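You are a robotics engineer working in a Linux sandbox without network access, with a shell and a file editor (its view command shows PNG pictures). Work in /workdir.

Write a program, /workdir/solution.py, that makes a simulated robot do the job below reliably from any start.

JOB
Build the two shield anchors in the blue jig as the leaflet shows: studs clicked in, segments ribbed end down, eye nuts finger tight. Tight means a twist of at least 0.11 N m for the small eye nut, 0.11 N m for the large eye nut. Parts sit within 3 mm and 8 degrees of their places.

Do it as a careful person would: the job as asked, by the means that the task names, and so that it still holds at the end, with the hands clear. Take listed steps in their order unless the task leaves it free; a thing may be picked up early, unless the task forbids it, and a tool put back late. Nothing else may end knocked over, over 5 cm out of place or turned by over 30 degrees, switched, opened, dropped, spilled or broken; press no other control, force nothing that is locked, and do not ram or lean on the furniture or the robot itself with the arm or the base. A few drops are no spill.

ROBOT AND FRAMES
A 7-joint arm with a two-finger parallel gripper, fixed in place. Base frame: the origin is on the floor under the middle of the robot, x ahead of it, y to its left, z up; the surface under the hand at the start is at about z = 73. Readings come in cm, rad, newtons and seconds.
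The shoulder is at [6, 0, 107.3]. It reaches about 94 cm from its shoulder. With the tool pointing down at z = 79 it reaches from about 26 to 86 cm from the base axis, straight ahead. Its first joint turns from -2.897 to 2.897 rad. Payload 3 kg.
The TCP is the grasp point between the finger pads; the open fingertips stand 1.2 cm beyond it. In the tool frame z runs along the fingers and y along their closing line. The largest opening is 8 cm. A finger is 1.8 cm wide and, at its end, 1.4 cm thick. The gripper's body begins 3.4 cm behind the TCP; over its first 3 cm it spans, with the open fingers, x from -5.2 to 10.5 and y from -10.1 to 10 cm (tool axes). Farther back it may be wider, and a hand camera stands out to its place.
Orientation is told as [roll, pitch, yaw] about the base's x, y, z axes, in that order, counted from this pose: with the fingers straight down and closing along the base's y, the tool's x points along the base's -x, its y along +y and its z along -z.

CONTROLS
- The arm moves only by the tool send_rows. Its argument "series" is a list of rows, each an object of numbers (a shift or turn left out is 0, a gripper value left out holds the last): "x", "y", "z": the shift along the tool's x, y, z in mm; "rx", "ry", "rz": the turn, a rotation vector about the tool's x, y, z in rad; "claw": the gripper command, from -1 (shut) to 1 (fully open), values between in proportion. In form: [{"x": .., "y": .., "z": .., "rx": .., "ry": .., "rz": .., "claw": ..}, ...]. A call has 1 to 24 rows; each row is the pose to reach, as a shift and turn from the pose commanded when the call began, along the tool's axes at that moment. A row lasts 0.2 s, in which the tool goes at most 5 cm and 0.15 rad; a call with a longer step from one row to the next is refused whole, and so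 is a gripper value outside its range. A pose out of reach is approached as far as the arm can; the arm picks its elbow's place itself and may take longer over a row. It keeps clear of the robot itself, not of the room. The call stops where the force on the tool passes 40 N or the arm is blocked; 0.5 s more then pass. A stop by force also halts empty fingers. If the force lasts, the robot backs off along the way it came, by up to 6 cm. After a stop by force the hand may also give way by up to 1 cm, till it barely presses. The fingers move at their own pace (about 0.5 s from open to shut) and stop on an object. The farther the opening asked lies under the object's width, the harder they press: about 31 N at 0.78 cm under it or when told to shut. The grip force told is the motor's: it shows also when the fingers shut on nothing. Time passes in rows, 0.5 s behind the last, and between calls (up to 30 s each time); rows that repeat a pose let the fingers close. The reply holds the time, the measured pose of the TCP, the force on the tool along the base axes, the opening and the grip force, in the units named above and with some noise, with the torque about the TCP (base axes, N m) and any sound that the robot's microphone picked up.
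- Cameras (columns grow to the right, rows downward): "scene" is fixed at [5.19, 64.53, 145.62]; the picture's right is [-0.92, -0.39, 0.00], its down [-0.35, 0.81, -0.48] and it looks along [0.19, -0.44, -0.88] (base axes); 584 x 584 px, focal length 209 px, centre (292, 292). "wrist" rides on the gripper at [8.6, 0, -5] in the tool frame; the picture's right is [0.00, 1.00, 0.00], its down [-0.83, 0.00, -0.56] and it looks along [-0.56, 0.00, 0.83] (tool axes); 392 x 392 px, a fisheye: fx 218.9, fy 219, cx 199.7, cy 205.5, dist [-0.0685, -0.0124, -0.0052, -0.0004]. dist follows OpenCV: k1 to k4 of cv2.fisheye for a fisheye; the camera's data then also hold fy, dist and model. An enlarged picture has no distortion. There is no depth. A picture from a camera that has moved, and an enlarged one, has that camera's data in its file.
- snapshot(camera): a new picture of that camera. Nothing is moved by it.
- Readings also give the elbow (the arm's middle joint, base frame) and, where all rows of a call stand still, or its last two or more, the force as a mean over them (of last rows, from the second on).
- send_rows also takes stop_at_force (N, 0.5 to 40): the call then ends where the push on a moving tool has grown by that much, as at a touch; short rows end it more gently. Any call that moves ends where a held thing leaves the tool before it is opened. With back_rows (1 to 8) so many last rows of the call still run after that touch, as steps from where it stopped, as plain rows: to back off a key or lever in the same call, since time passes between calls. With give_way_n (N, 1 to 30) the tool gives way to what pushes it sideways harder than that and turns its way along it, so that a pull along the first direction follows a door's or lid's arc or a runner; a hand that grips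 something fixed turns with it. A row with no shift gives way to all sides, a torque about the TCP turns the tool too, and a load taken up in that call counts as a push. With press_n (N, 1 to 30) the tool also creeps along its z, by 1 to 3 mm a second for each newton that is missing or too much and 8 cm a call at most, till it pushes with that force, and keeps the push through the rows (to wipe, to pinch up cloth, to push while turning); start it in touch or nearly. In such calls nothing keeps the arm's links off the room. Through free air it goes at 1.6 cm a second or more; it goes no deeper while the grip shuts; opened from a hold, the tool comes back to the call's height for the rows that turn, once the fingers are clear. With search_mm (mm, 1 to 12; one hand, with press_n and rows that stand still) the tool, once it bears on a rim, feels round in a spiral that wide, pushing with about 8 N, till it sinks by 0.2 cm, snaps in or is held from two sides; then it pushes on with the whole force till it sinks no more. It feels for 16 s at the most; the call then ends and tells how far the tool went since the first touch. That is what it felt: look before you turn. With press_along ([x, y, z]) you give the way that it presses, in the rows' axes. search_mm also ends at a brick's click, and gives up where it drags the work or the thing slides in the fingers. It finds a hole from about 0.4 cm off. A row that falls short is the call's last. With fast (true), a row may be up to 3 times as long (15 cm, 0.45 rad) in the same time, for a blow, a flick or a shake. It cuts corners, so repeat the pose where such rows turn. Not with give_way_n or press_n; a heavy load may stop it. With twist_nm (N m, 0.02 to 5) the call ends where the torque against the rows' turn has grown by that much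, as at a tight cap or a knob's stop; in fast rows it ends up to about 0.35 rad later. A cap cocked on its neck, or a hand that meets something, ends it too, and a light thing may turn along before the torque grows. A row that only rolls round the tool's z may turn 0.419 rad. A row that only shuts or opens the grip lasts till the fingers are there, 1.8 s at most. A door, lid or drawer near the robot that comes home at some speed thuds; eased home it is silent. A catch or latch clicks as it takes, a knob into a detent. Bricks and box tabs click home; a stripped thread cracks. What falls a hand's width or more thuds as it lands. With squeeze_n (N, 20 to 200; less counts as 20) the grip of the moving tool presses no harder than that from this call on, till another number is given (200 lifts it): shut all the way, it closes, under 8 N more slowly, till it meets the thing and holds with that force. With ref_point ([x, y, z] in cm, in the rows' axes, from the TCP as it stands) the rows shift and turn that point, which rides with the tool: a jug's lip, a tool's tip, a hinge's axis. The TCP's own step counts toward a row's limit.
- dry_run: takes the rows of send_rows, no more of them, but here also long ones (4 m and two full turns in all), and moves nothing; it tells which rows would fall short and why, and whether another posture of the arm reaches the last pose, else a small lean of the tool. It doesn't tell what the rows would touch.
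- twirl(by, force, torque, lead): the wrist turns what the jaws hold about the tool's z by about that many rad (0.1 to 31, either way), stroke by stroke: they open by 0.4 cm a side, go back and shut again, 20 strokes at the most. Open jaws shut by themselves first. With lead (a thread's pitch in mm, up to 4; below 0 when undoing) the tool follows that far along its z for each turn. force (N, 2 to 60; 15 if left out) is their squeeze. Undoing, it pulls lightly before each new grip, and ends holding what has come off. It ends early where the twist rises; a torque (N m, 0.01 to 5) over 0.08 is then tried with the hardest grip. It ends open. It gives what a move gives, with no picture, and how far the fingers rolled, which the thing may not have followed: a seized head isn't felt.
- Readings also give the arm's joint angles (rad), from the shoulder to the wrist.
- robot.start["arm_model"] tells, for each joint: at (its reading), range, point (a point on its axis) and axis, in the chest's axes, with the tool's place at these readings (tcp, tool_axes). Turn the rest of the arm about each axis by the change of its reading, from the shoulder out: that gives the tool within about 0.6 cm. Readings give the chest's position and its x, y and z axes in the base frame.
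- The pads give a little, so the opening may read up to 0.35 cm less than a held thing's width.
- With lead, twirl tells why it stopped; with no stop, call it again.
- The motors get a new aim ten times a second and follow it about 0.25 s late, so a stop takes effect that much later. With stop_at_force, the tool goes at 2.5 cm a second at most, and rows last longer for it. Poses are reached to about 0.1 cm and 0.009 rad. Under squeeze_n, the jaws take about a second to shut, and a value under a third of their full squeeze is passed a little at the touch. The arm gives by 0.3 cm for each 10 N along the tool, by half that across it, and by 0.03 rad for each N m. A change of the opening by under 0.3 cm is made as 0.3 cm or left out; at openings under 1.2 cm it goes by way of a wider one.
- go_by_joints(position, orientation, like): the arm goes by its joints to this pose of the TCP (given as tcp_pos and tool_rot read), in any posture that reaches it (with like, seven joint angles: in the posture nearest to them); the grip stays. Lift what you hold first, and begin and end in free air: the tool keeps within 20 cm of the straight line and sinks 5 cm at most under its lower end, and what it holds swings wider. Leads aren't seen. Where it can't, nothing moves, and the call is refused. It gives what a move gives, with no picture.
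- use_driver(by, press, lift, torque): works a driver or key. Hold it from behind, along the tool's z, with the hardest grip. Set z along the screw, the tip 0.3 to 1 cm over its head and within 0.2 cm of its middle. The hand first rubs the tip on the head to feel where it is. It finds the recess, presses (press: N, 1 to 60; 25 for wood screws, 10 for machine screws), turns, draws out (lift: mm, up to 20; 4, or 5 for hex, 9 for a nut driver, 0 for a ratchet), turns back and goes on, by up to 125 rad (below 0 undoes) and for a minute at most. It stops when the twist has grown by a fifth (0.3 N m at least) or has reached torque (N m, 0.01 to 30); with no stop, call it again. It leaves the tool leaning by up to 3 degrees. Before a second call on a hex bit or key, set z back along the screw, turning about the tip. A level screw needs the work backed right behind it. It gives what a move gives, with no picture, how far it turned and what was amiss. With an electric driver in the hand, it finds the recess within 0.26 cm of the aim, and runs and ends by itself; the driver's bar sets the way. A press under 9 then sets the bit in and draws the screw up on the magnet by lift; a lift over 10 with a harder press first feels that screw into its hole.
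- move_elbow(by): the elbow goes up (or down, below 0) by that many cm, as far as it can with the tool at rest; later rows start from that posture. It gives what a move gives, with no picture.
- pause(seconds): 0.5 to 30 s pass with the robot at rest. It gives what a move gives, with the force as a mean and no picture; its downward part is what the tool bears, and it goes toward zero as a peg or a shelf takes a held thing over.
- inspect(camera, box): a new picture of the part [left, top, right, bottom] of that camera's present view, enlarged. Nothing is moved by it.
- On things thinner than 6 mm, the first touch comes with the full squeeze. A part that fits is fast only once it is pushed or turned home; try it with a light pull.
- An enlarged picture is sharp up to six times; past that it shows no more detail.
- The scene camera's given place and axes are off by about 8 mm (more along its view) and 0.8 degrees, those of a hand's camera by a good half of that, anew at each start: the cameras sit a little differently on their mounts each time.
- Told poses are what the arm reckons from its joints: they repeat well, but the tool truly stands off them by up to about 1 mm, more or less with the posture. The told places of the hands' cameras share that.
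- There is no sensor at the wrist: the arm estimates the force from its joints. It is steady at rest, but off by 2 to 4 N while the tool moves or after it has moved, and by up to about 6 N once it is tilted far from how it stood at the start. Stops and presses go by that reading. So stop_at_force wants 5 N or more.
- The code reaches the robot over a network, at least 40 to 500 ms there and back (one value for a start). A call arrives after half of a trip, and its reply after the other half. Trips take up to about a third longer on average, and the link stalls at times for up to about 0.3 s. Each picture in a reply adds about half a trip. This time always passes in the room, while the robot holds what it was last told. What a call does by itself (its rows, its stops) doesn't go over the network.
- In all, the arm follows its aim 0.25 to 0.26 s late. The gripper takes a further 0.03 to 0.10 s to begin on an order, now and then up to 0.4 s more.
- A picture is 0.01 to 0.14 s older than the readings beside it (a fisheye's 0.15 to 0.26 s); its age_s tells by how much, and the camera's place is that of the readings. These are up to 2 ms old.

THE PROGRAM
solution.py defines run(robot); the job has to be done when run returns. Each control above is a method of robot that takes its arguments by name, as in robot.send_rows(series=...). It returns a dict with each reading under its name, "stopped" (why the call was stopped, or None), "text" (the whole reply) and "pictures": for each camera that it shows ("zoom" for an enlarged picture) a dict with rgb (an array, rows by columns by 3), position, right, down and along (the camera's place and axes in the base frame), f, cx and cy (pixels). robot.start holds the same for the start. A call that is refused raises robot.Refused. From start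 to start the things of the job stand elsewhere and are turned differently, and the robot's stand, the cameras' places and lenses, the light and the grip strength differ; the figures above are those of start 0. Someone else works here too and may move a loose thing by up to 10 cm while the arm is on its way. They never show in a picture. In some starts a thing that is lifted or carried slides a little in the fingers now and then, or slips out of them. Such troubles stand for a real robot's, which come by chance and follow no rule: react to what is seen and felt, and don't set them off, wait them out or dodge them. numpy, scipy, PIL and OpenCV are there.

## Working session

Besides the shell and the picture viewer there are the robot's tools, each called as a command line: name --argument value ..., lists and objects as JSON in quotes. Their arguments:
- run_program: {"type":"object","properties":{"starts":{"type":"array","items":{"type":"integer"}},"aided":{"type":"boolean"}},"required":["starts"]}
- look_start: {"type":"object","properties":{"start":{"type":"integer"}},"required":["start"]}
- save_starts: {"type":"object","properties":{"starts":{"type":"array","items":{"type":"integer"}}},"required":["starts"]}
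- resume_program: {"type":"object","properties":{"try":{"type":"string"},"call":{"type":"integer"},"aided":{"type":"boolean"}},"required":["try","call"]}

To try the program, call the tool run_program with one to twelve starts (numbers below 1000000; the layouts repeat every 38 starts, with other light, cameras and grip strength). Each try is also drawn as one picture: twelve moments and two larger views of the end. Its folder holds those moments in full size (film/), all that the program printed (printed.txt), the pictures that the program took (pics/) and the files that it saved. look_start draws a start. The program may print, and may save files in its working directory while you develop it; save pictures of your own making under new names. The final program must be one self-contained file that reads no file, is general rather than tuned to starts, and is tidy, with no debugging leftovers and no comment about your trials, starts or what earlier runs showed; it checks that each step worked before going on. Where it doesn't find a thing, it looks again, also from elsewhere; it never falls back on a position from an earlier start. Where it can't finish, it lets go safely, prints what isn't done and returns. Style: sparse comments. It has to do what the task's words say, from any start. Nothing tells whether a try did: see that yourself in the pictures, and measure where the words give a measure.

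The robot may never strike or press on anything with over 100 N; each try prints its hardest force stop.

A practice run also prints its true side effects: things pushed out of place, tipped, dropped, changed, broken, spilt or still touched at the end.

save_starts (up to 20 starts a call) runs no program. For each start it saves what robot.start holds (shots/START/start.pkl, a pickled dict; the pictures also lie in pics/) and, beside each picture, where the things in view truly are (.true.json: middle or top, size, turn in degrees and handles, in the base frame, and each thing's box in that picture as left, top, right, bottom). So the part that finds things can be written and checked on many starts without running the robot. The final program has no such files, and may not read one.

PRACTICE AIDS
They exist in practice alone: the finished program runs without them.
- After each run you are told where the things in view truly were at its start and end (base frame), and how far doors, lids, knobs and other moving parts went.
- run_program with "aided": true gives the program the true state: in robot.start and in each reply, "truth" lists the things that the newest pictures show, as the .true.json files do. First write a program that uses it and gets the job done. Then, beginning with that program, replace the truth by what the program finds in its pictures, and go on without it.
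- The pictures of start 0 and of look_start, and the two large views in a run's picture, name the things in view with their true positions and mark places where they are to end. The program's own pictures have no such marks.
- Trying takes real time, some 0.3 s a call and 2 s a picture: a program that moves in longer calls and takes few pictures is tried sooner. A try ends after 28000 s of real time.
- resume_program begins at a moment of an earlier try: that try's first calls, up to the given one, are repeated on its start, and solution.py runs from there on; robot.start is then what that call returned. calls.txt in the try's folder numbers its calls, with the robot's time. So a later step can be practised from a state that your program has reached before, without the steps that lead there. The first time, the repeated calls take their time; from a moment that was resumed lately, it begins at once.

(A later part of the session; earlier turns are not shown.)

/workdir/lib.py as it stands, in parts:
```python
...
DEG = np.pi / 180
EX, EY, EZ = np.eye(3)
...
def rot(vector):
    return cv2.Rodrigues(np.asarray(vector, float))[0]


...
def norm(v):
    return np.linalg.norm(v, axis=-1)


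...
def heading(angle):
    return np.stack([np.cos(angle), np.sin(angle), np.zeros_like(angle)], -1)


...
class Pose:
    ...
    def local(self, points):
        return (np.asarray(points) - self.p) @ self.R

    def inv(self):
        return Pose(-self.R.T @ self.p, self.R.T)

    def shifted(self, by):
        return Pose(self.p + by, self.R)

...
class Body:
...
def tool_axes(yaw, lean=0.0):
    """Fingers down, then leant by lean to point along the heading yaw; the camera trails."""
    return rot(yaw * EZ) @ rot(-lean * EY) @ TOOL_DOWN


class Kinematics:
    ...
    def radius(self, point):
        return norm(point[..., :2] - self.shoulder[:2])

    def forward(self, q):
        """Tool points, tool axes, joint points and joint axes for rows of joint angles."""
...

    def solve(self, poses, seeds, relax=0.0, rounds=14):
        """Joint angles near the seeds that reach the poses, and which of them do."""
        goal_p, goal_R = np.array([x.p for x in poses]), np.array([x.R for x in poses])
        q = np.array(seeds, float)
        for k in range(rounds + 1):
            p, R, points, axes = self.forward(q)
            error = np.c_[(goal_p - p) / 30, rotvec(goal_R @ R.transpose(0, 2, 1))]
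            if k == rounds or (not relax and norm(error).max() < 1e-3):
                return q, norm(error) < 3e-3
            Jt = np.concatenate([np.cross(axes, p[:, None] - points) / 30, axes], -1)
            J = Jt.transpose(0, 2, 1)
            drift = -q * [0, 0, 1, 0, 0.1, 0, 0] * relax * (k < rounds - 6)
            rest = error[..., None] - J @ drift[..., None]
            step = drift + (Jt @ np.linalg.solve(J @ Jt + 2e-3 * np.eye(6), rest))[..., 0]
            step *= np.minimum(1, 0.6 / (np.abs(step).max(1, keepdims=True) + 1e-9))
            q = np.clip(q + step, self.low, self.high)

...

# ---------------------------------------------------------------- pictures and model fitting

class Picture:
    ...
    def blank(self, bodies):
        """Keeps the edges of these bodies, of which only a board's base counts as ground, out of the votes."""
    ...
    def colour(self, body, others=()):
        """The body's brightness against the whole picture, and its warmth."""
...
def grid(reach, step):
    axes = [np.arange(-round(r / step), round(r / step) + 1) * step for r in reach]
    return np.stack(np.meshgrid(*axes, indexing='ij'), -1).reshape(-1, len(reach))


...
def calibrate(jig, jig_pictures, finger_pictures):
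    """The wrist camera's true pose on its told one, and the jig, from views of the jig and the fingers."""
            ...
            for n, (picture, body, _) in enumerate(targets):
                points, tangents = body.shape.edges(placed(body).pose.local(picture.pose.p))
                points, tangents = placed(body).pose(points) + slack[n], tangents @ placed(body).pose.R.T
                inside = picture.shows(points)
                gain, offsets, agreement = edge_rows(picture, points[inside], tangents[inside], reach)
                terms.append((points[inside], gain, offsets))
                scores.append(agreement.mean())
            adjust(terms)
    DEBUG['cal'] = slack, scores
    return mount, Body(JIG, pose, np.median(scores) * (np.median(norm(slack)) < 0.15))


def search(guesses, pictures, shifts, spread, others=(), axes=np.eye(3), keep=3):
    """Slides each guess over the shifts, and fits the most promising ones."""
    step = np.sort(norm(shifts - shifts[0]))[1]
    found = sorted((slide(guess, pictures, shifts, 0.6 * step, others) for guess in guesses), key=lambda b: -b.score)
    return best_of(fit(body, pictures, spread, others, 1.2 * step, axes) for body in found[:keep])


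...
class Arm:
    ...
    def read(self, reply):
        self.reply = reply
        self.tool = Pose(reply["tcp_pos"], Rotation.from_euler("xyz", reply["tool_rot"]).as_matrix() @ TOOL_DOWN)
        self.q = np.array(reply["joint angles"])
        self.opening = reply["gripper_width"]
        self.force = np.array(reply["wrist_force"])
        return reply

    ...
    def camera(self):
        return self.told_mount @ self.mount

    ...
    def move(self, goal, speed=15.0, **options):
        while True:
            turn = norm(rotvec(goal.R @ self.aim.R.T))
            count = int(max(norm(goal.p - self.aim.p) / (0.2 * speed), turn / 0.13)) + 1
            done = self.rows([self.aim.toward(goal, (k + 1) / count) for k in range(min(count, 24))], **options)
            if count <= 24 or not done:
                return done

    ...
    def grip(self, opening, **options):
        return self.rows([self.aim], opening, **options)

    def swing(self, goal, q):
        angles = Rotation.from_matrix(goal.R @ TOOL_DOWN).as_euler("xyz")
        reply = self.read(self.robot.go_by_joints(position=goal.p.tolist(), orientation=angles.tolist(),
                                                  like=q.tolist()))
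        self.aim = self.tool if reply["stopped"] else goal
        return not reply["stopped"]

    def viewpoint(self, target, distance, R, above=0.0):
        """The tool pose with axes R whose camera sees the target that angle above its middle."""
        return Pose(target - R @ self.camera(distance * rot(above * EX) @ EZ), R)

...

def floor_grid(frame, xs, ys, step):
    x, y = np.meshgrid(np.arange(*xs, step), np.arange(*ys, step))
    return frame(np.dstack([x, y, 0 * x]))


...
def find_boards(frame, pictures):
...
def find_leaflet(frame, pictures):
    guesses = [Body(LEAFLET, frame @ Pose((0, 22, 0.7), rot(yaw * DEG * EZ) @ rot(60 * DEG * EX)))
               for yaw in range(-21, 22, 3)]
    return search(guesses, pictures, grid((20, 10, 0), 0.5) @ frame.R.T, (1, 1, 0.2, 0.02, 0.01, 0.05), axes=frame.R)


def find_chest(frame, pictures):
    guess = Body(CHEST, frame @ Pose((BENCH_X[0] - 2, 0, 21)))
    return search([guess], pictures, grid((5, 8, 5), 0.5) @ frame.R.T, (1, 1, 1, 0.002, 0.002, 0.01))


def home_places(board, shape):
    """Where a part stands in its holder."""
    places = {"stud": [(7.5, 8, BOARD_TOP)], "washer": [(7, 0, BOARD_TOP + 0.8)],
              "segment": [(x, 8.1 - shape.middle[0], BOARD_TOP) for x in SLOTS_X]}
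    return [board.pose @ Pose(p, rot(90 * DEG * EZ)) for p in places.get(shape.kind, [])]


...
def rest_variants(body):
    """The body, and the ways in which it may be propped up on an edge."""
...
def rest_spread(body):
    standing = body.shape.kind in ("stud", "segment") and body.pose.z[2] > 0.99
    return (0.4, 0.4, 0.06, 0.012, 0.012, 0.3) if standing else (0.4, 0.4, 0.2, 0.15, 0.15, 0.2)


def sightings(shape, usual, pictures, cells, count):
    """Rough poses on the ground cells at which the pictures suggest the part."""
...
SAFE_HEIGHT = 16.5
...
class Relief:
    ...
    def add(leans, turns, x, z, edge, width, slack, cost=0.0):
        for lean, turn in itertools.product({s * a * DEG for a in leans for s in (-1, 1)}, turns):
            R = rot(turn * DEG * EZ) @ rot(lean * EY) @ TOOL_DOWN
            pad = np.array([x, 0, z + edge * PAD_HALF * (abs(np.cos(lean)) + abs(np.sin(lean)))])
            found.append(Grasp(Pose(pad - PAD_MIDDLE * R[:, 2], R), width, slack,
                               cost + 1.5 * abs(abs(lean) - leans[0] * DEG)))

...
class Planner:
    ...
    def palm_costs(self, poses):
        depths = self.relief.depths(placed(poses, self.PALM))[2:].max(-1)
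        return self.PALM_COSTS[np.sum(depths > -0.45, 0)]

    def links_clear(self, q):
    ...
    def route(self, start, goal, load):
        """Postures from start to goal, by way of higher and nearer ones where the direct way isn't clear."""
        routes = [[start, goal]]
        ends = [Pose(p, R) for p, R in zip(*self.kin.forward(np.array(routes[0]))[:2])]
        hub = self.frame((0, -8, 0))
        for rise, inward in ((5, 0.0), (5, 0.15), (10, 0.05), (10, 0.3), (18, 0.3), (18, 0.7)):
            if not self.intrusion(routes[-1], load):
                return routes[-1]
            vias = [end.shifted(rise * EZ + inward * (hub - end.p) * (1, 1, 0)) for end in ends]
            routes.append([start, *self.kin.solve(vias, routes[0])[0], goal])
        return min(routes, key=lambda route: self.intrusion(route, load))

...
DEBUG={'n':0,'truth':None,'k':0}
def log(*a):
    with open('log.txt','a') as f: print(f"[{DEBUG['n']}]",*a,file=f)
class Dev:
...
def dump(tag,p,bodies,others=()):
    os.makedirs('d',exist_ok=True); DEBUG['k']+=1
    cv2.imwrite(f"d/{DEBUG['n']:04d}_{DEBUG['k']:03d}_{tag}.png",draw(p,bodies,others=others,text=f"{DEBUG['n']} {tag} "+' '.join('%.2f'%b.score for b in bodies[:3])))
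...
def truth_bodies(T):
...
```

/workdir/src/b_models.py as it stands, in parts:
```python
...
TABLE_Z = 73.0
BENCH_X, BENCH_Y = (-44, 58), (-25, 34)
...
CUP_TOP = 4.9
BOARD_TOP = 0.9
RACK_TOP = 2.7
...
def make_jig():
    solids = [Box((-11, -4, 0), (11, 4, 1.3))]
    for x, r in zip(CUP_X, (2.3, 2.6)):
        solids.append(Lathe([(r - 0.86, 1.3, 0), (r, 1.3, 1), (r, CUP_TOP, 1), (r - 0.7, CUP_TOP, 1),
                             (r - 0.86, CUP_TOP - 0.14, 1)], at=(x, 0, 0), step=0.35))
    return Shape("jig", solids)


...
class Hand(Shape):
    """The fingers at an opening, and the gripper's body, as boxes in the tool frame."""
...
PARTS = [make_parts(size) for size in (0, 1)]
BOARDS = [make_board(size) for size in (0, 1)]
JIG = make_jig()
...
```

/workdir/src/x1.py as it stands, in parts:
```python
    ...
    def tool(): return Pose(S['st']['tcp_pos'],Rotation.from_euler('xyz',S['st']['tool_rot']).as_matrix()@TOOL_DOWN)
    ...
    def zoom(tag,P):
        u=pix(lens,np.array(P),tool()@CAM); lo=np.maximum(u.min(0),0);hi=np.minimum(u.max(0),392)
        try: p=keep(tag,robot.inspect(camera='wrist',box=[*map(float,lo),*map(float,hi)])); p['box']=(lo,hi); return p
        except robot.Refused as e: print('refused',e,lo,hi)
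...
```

```bash
cd /workdir && cat > src/h_bench.py <<'E'


# ---------------------------------------------------------------- the bench

class Lost(Exception):
    """A part isn't where it was thought to be."""


class Stuck(Exception):
    """The job can't go on."""


class Bench:
    """What is known about the things on the table, and the arm's ways among them."""

    def __init__(self, arm):
        self.arm, self.kin = arm, arm.kin
        self.frame = Pose((55, 0, TABLE_Z), rot(-90 * DEG * EZ))
        self.fixed, self.loose, self.built = [], [], []
        self.held = None
        self.planned = None, None

    @property
    def bodies(self):
        return self.fixed + self.loose + self.built

    @property
    def planner(self):
        state = [self.frame, *self.bodies]
        if self.planned[0] != state:
            self.planned = state, Planner(self.kin, self.frame, self.bodies)
        return self.planned[1]

    @property
    def load(self):
        points = Hand(self.arm.opening).points
        return np.r_[points, self.held.points[::3]] if self.held else points

    def around(self, point, but=None):
        return [body for body in self.bodies if body is not but and body.shape.kind not in ("leaflet", "chest")
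                and norm(body.middle - point) < body.shape.reach + 9]

    def missing(self):
        """How many parts of each shape are unaccounted for."""
        needed = {shape: 3 if kind == "segment" else 1 for parts in PARTS for kind, shape in parts.items()}
        return collections.Counter(needed) - collections.Counter(body.shape for body in self.loose + self.built)

    def rise(self):
        arm = self.arm
        lack = self.frame.p[2] + SAFE_HEIGHT - arm.aim(self.load)[:, 2].min()
        if lack > 0.5 and not arm.move(arm.aim.shifted(lack * EZ)) and not arm.reply["stopped"]:
            lack = self.frame.p[2] + SAFE_HEIGHT - arm.aim(self.load)[:, 2].min()
            arm.move(arm.aim.shifted(lack * (EZ - 0.4 * heading(self.kin.bearing(arm.aim.p)))))

    def travel(self, goal, q):
        self.rise()
        postures = self.planner.route(self.arm.q, q, self.load)
        for k in range(1, len(postures)):
            self.leg(postures[k - 1], postures[k], goal if k == len(postures) - 1 else None)

    def leg(self, start, end, goal=None):
        self.check_hold()
        change = np.abs(end - start).max()
        if change < 2:
            try:
                arrived = self.arm.swing(goal or self.kin.pose(end), end)
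                self.check_hold()
                if not arrived:
                    raise Stuck(f"the arm was stopped on its way: {self.arm.reply['stopped']}")
                return
            except self.arm.robot.Refused as refusal:
                if change < 0.3:
                    raise Stuck(f"the arm found no way: {refusal}") from refusal
        self.leg(start, (start + end) / 2)
        self.leg((start + end) / 2, end, goal)

    def go(self, poses):
        """Goes to the first of the poses that is in easy reach."""
        q, strain = self.kin.postures(poses)
        costs = strain + 0.25 * np.arange(len(poses)) + self.planner.palm_costs(poses)
        k = np.where(self.planner.links_clear(q), costs, np.inf).argmin()
        if np.isfinite(costs[k]):
            self.travel(poses[k], q[k])
        return np.isfinite(costs[k])

    def check_hold(self):
        if self.held and self.arm.opening < 0.4:
            raise Lost(f"the {self.held.shape.name} slipped out")
E
cat > src/i_scout.py <<'E'


# ---------------------------------------------------------------- looking around

class Scout:
    """Finds the jig, the furniture and the loose parts with the wrist camera."""
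    JIG_VIEWS = ((0, -25, 24, 0), (0, 15, 27, 10), (-70, -10, 24, 0), (70, -10, 24, 0), (150, -25, 26, 0),
                 (0, 0, 20, 0))
    EYES = [(x, -8, 42) for x in (-28, -8, 12, 32)]
    TILES = [(x, y, 2) for x in (-33, -9, 15, 39) for y in (-12, 15)]

    def __init__(self, bench):
        self.bench, self.arm, self.kin = bench, bench.arm, bench.kin
        self.boards = []

    def put_eye(self, eye):
        bearing = self.kin.bearing(eye)
        eye = eye + heading(bearing) * (np.clip(self.kin.radius(eye), 35, 62) - self.kin.radius(eye))
        axes = [tool_axes(bearing, lean * DEG) for lean in (-10, 0, 10)]
        return self.bench.go([self.arm.viewpoint(eye - back * heading(bearing), 0, R) for back in (0, 10) for R in axes])

    def tour(self, eyes, sights):
        """Pictures of each sight, a centre and a radius, from the eyes nearest to it."""
        pictures = [[] for _ in sights]
        for eye in sorted(eyes, key=lambda eye: norm(eye - self.arm.tool.p)):
            near = [k for k, (centre, _) in enumerate(sights)
                    if norm(eye - centre) < np.sort(norm(eyes - centre))[1] + 4]
            if near and self.put_eye(eye):
                for k in near:
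                    pictures[k].append(self.arm.look(*sights[k]))
        return pictures

    def spot_jig(self):
        arm = self.arm
        pictures = [Picture(data) for data in arm.robot.start["pictures"].values()]
        for bearing in (0, 45, 90, -45, -90, 0):
            jig = spot_jig(pictures, self.kin)
            if jig:
                axes = [tool_axes(self.kin.bearing(jig.middle), lean * DEG) for lean in (-15, -5, 5)]
                self.bench.go([arm.viewpoint(jig.middle, 40, R) for R in axes])
                jig = spot_jig([arm.look(jig.middle, 17)], self.kin)
                if jig:
                    yield jig
            self.put_eye(self.kin.shoulder + 40 * heading(bearing * DEG) + 12 * EZ)
            pictures = [Picture(arm.robot.snapshot(camera="wrist")["pictures"]["wrist"])]

    def find_jig(self):
        """Measures the jig, and with it how the camera sits on the hand."""
        arm, bench = self.arm, self.bench
        for jig in self.spot_jig():
            bench.frame, bench.fixed = jig.pose, [jig]
            of_fingers, of_jig = [], []
            for opening in (3, 8):
                arm.grip(opening)
                of_fingers += [(arm.look(arm.tool(side * (opening / 2 + 0.5) * EY), 1.8), arm.opening)
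                               for side in (-1, 1)]
            ends = jig.pose([(-7.5, 0, 2.5), (7.5, 0, 2.5)])
            for yaw, lean, distance, above in self.JIG_VIEWS:
                axes = [tool_axes(self.kin.bearing(jig.middle) + yaw * DEG, (lean + more) * DEG) for more in (0, 10, 20)]
                if bench.go([arm.viewpoint(jig.pose(5 * EZ), distance, R, above * DEG) for R in axes]):
                    of_jig += [arm.look(end, 5.5) for end in ends]
            for x in (26, -22):
                if self.put_eye(jig.pose((x, -8, 36))):
                    of_jig += [arm.look(end, 5.5) for end in ends]
            for picture, _ in of_fingers:
                picture.fingers.pose = picture.told @ arm.told_mount.inv()
            mount, jig = calibrate(jig, of_jig, of_fingers)
            if jig.score > 0.3:
                arm.mount, bench.frame, bench.fixed = mount, jig.pose, [jig]
                return
        raise Stuck("the jig wasn't found")

    def survey(self, shift=(0, 0, 0)):
        """Takes stock of the whole table anew."""
        bench, frame = self.bench, self.bench.frame
        eyes = frame(np.add(self.EYES, shift))
        sights = [((0, 28, 13), 30), ((BENCH_X[0] - 8, 6, 21), 17), *[(tile, 15) for tile in self.TILES]]
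        of_leaflet, of_chest, *tiles = self.tour(eyes, [(frame(centre), radius) for centre, radius in sights])
        tiles = sum(tiles, [])
        self.boards = find_boards(frame, tiles)
        bench.fixed = [Body(JIG, frame), *self.boards, find_leaflet(frame, of_leaflet), find_chest(frame, of_chest)]
        bench.loose = []
        self.collect(tiles, eyes, floor_grid(frame, BENCH_X, BENCH_Y, 0.35).reshape(-1, 3))

    def search_near(self, place):
        frame = Pose((*place[:2], self.bench.frame.p[2]), rot(self.kin.bearing(place) * EZ))
        eyes = frame([(-14, -9, 38), (-14, 9, 38)])
        cells = floor_grid(frame, (-17, 17), (-17, 17), 0.35).reshape(-1, 3)
        self.collect(self.tour(eyes, [(frame(2 * EZ), 16)])[0], eyes, cells)

    def complete(self):
        """Surveys the table from changing places while a part is missing."""
        for shift in ((0, 0, 0), (4, 12, -2), (-2, -8, -4)):
            if self.bench.missing():
                self.survey(shift)

    def ground(self, cells):
        """The cells raised onto the plates and racks under them."""
        cells = np.c_[cells[:, :2], np.full(len(cells), self.bench.frame.p[2])]
        heights = np.zeros(len(cells))
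        for body, height in itertools.product(self.bench.fixed[:3], (BOARD_TOP, PLATE_TOP, RACK_TOP)):
            heights[body.distance(cells + (height - 0.1) * EZ) < 0] = height
        return cells + heights[:, None] * EZ

    def collect(self, pictures, eyes, cells):
        """Looks closely wherever the pictures suggest a missing part, and takes note of those that are there."""
        bench, cells = self.bench, self.ground(cells)
        for usual in (True, False):
            for picture in pictures:
                picture.blank([*bench.bodies, picture.fingers])
            missing = bench.missing()
            homes = [Body(shape, pose) for shape in missing for pose in home_places(self.boards[shape.size], shape)
                     if usual and norm(cells - pose.p).min() < 3]
            hints = [hint for shape, count in missing.items() for way in {True, usual}
                     for hint in sightings(shape, way, pictures, cells, 2 * count + 1) if hint.score > 0.2]
            sites = []
            for body in homes + hints:
                if not any(norm(body.middle - centre) + body.shape.reach < radius + 0.5 for centre, radius in sites):
                    sites.append((body.middle, body.shape.reach + 2.5))
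            views = self.tour(eyes, sites)

            def close_ups(body):
                return views[np.argmin([norm(body.middle - centre) - radius for centre, radius in sites])]

            found = [search([home], close_ups(home), grid((0.45, 0.45, 0), 0.15), rest_spread(home),
                            bench.around(home.middle)) for home in homes]
            for hint in hints:
                near = self.ground(hint.middle + grid((1.5, 1.5, 0), 0.25))
                found += [settle(guess, close_ups(hint), bench.around(hint.middle))
                          for way in {True, usual} for guess in sightings(hint.shape, way, close_ups(hint), near, 2)]
            found = [body for body in found if body.score > SEEN and looks_right(body, close_ups(body), bench.fixed[:3])]
            for body in sorted(found, key=lambda body: -body.score - 0.03 * body.shape.reach):
                if bench.missing()[body.shape] and not any(overlap(body, other) for other in bench.loose + bench.built):
                    bench.loose.append(body)
E
cat >> src/f_find.py <<'E'


def settle(guess, pictures, others):
    spread = rest_spread(guess)
    return search(rest_variants(guess), pictures, grid((0.45, 0.45, 3 * spread[2]), 0.15), spread, others, keep=2)


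def looks_right(body, pictures, others):
    colours = [colour for colour in (picture.colour(body, others) for picture in pictures) if colour]
    brightness, warmth = np.mean(colours or [(0, 0)], 0)
    return {"bronze": warmth > 0.45, "black": brightness < -0.3 and warmth < 0.6,
            "steel": brightness > -0.45 and warmth < 0.6}[body.shape.finish]


def overlap(a, b):
    """Whether two parts claim the same room."""
    if norm(a.middle - b.middle) > a.shape.reach + b.shape.reach:
        return False
    return norm(a.middle - b.middle) < 1 or max(np.mean(a.distance(b.points) < 0.05),
                                                np.mean(b.distance(a.points) < 0.05)) > 0.1
E
python - <<'E'
def sub(p,*pairs):
    p='/workdir/src/'+p; s=open(p).read()
    for a,b in zip(pairs[::2],pairs[1::2]):
        assert a in s,(p,a); s=s.replace(a,b)
    open(p,'w').write(s)
sub('b_models.py','BOARD_TOP = 0.9','PLATE_TOP = 1.3\nBOARD_TOP = 0.9','(11, 4, 1.3)','(11, 4, PLATE_TOP)','(r - 0.86, 1.3, 0), (r, 1.3, 1)','(r - 0.86, PLATE_TOP, 0), (r, PLATE_TOP, 1)')
sub('f_find.py','def floor_grid','SEEN = 0.45\n\n\ndef floor_grid')
sub('c_kin.py','    def solve(','''    def pose(self, q):
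        p, R, _, _ = self.forward(q[None])
        return Pose(p[0], R[0])

    def solve(''')
sub('g_plan.py','ends = [Pose(p, R) for p, R in zip(*self.kin.forward(np.array(routes[0]))[:2])]','ends = [self.kin.pose(q) for q in routes[0]]')
sub('d_vision.py',"    DEBUG['cal'] = slack, scores\n","")
E
cat > ed.py <<'E'
def sub(p,*pairs):
    p='/workdir/src/'+p; s=open(p).read()
    for a,b in zip(pairs[::2],pairs[1::2]):
        assert a in s,(p,a); s=s.replace(a,b)
    open(p,'w').write(s)
def block(p,start,end,new):
    p='/workdir/src/'+p; s=open(p).read(); a=s.index(start); b=s.index(end,a+len(start)) if end else len(s)
    open(p,'w').write(s[:a]+new+s[b:])
E
cat > src/y.py <<'E'
def pack(bs): return [(b.shape.kind,getattr(b.shape,'size',BOARDS.index(b.shape) if b.shape in BOARDS else None),b.pose.p,b.pose.R,b.score) for b in bs]
_look=Arm.look
def look(self,c,r):
    p=_look(self,c,r); DEBUG.setdefault('looks',[]).append(dict(n=DEBUG['n'],c=c,r=r,w=self.opening)); p.n=DEBUG['n']; return p
Arm.look=look
_lr=looks_right
def looks_right(body,pictures,others):
    ok=_lr(body,pictures,others); c=[c for c in (p.colour(body,others) for p in pictures) if c]
    tr=min(DEBUG['T'],key=lambda t:norm(t.middle-body.middle)); d=norm(tr.middle-body.middle)
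    log('cand',body.shape.name,'%.2f'%body.score,np.mean(c,0).round(2) if c else '',ok,'TRUE' if tr.shape is body.shape and d<.4 else 'false '+tr.shape.name,'%.2f'%d); return ok
def run(robot):
    import resource
    t0=time.time(); robot=Dev(robot); DEBUG['T']=T=truth_bodies(robot.start['truth']); b=Bench(Arm(robot)); s=Scout(b); s.find_jig(); n1=DEBUG['n']; sc=b.fixed[0].score; s.survey(); a=b.arm
    print('calls',n1,DEBUG['n'],'real',round(time.time()-t0),'cpu',round(time.process_time()),'MB',resource.getrusage(0).ru_maxrss//1024,'jig %.2f'%sc,[(b.frame.local(x.pose.p).round(1).tolist(),round(float(x.score),2)) for x in b.fixed[3:]])
    e=[min([norm(t.middle-x.middle) for t in T if t.shape is x.shape]+[9]) for x in b.loose]
    print('missing',[k.name for k in b.missing()],'err',[(x.shape.name,round(float(d),2)) for x,d in zip(b.loose,e) if d>.25],'med %.2f'%np.median(e))
    pickle.dump(dict(truth=robot.start['truth'],fixed=pack(b.fixed),loose=pack(b.loose),mount=(a.mount.p,a.mount.R),tm=(a.told_mount.p,a.told_mount.R),looks=DEBUG['looks'],n1=n1),open('survey.pkl','wb'))
E
echo 'cat src/[a-w]_*.py src/xdev.py > lib.py; cat lib.py src/y.py > solution.py; python -m py_compile solution.py' > mk.sh; ./mk.sh
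```

```text
(no output)
```

run_program --starts '[0,7]' --aided true

```text
start 0: the program ran to its end; ended at 99 s after 112 calls; force stops 0; side effects: none; picture: runs/021_start0/film.png
truly, at the start (base frame, cm): small shield segment middle [-1.1, 51.7, 77.6], turned -2.0 degrees; small shield segment middle [3.9, 51.5, 77.6], turned -2.0 degrees; small shield segment middle [8.9, 51.3, 77.6], turned -2.0 degrees; small spring band middle [0.1, 75.1, 73.5], turned -161.0 degrees; small shield ferrule middle [44.0, 30.5, 73.6], turned 108.0 degrees; small shield washer middle [14.1, 43.0, 74.8], turned -2.0 degrees; large shield segment middle [36.1, 37.6, 77.3], turned 93.0 degrees; large shield segment middle [39.2, 56.2, 77.3], turned -148.0 degrees; large shield segment middle [73.7, 38.4, 78.2], turned 94.0 degrees; large spring band middle [68.6, 43.5, 74.4], turned -138.0 degrees; large shield ferrule middle [51.0, 38.1, 73.6], turned 33.0 degrees; large shield washer middle [76.8, 44.1, 74.8], turned -16.0 degrees; small cone stud middle [14.9, 51.0, 79.3], turned -2.0 degrees; small eye nut middle [29.7, 39.6, 74.2], turned 97.0 degrees; large cone stud middle [79.6, 51.6, 80.1], turned -16.0 degrees; large eye nut middle [71.2, 29.9, 74.7], turned -17.0 degrees
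truly, at the end (base frame, cm): small shield segment middle [-1.1, 51.7, 77.6], turned -2.0 degrees; small shield segment middle [3.9, 51.5, 77.6], turned -2.0 degrees; small shield segment middle [8.9, 51.3, 77.6], turned -2.0 degrees; small spring band middle [0.1, 75.1, 73.5], turned -161.0 degrees; small shield ferrule middle [44.0, 30.5, 73.6], turned 108.0 degrees; small shield washer middle [14.1, 43.0, 74.8], turned -2.0 degrees; large shield segment middle [36.1, 37.6, 77.3], turned 93.0 degrees; large shield segment middle [39.2, 56.2, 77.3], turned -148.0 degrees; large shield segment middle [73.7, 38.4, 78.2], turned 94.0 degrees; large spring band middle [68.6, 43.5, 74.4], turned -138.0 degrees; large shield ferrule middle [51.0, 38.1, 73.6], turned 33.0 degrees; large shield washer middle [76.8, 44.1, 74.8], turned -16.0 degrees; small cone stud middle [14.9, 51.0, 79.3], turned -2.0 degrees; small eye nut middle [29.7, 39.6, 74.2], turned 97.0 degrees; large cone stud middle [79.6, 51.6, 80.1], turned -16.0 degrees; large eye nut middle [71.2, 29.9, 74.7], turned -17.0 degrees
calls 35 112 real 115 cpu 54 MB 470 jig 0.75 [([8.5, 21.2, 0.6], 0.54), ([-46.9, 1.2, 19.5], 0.57)]
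missing [] err [('large eye nut', 0.25), ('large washer', 0.32)] med 0.12

start 7: the program ran to its end; ended at 168 s after 116 calls; force stops 0; side effects: none; picture: runs/021_start7/film.png
truly, at the start (base frame, cm): small shield segment middle [27.5, 65.9, 77.6], turned -41.0 degrees; small shield segment middle [31.3, 62.7, 77.6], turned -41.0 degrees; small shield segment middle [35.1, 59.4, 77.6], turned -41.0 degrees; small spring band middle [25.9, 29.9, 73.5], turned 104.0 degrees; small shield ferrule middle [39.4, 34.2, 73.6], turned 54.0 degrees; small shield washer middle [34.0, 49.7, 74.8], turned -41.0 degrees; large shield segment middle [61.3, 43.1, 77.3], turned -170.0 degrees; large shield segment middle [64.9, 5.3, 78.2], turned 9.0 degrees; large shield segment middle [83.8, 2.2, 73.6], turned -21.0 degrees; large spring band middle [77.5, 22.9, 73.5], turned 61.0 degrees; large shield ferrule middle [46.8, 21.4, 73.6], turned -6.0 degrees; large shield washer middle [71.8, 6.0, 74.8], turned -45.0 degrees; small cone stud middle [39.6, 55.4, 79.3], turned -41.0 degrees; small eye nut middle [36.8, 26.6, 74.2], turned 86.0 degrees; large cone stud middle [77.8, 11.3, 80.1], turned -45.0 degrees; large eye nut middle [61.8, -6.8, 74.5], turned 11.0 degrees
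truly, at the end (base frame, cm): small shield segment middle [27.5, 65.9, 77.6], turned -41.0 degrees; small shield segment middle [31.3, 62.7, 77.6], turned -41.0 degrees; small shield segment middle [35.1, 59.4, 77.6], turned -41.0 degrees; small spring band middle [25.9, 29.9, 73.5], turned 104.0 degrees; small shield ferrule middle [39.4, 34.2, 73.6], turned 54.0 degrees; small shield washer middle [34.0, 49.7, 74.8], turned -41.0 degrees; large shield segment middle [61.3, 43.1, 77.3], turned -170.0 degrees; large shield segment middle [64.9, 5.3, 78.2], turned 9.0 degrees; large shield segment middle [83.8, 2.2, 73.6], turned -21.0 degrees; large spring band middle [77.5, 22.9, 73.5], turned 61.0 degrees; large shield ferrule middle [46.8, 21.4, 73.6], turned -6.0 degrees; large shield washer middle [71.8, 6.0, 74.8], turned -45.0 degrees; small cone stud middle [39.6, 55.4, 79.3], turned -41.0 degrees; small eye nut middle [36.8, 26.6, 74.2], turned 86.0 degrees; large cone stud middle [77.8, 11.3, 80.1], turned -45.0 degrees; large eye nut middle [61.8, -6.8, 74.5], turned 11.0 degrees
calls 34 116 real 197 cpu 105 MB 570 jig 0.81 [([-0.3, 18.5, 0.8], 0.67), ([-46.6, 2.2, 19.9], 0.81)]
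missing [] err [] med 0.12
```

```bash
cd /workdir && cut -d' ' -f3- runs/021_start7/log.txt | sort | awk '{print}' | head -70; python -c "
import cv2,glob
print({cv2.imread(f).shape for f in glob.glob('runs/021_start7/pics/*zoom.png')})"; du -sh runs/021_start7; df -h /workdir | tail -1
```

```text
large band 0.45 [-0.15  0.03] False false large ferrule 0.13
large band 0.53 [-0.29  0.55] False false small eye nut 0.06
large band 0.79 [-0.64  0.08] True TRUE 0.12
large eye nut 0.60 [0.01 0.55] True TRUE 0.20
large ferrule 0.49 [-0.46  0.12] False false small band 0.51
large ferrule 0.60 [-0.54  0.13] False false large band 0.12
large ferrule 0.78 [-0.18  0.04] True TRUE 0.11
large segment 0.46 [-0.39  0.75] True false large band 8.68
large segment 0.50 [-0.03  0.73] True false large stud 8.65
large segment 0.52 [-0.03  0.74] True false large band 10.37
large segment 0.66 [-0.14  0.49] True TRUE 0.08
large segment 0.66 [-0.14  0.49] True TRUE 0.09
large segment 0.67 [-0.19  0.73] True TRUE 0.13
large segment 0.74 [-0.08  0.54] True TRUE 0.07
large segment 0.74 [-0.29  0.56] True TRUE 0.04
large segment 0.74 [-0.29  0.56] True TRUE 0.04
large segment 0.75 [-0.08  0.54] True TRUE 0.07
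large stud 0.74 [-0.19  0.63] True TRUE 0.14
large washer 0.48 [-0.18  0.07] False false large ferrule 0.19
large washer 0.73 [-0.07  0.57] True TRUE 0.08
large washer 0.73 [-0.07  0.57] True TRUE 0.09
small band 0.50 [-0.59  0.16] True false large band 0.36
small band 0.76 [-0.78  0.05] True TRUE 0.12
small eye nut 0.45 [-0.28  0.52] True TRUE 0.38
small eye nut 0.53 [-0.3   0.72] True false large stud 7.46
small eye nut 0.78 [-0.26  0.51] True TRUE 0.10
small ferrule 0.50 [-0.56  0.16] False false large band 0.35
small ferrule 0.67 [-0.74  0.08] False false small band 0.11
small ferrule 0.78 [-0.13  0.02] True TRUE 0.02
small segment 0.47 [-0.31  0.61] True false large segment 0.54
small segment 0.47 [-0.31  0.61] True false large segment 0.54
small segment 0.52 [-0.2   0.77] True false large segment 0.56
small segment 0.74 [-0.22  0.93] True TRUE 0.18
small segment 0.75 [-0.22  0.93] True TRUE 0.14
small segment 0.77 [-0.22  0.92] True TRUE 0.18
small segment 0.77 [-0.23  0.96] True TRUE 0.10
small segment 0.77 [-0.24  0.93] True TRUE 0.19
small segment 0.79 [-0.22  0.98] True TRUE 0.15
small stud 0.59 [-0.17  0.69] True TRUE 0.14
small washer 0.47 [-0.51  0.17] False false large band 0.32
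small washer 0.57 [-0.18  0.04] False false large ferrule 0.16
small washer 0.75 [-0.17  0.64] True TRUE 0.08
{(392, 392, 3)}
20M	runs/021_start7
/dev/vda        252G  1.9G   80G   3% /
```

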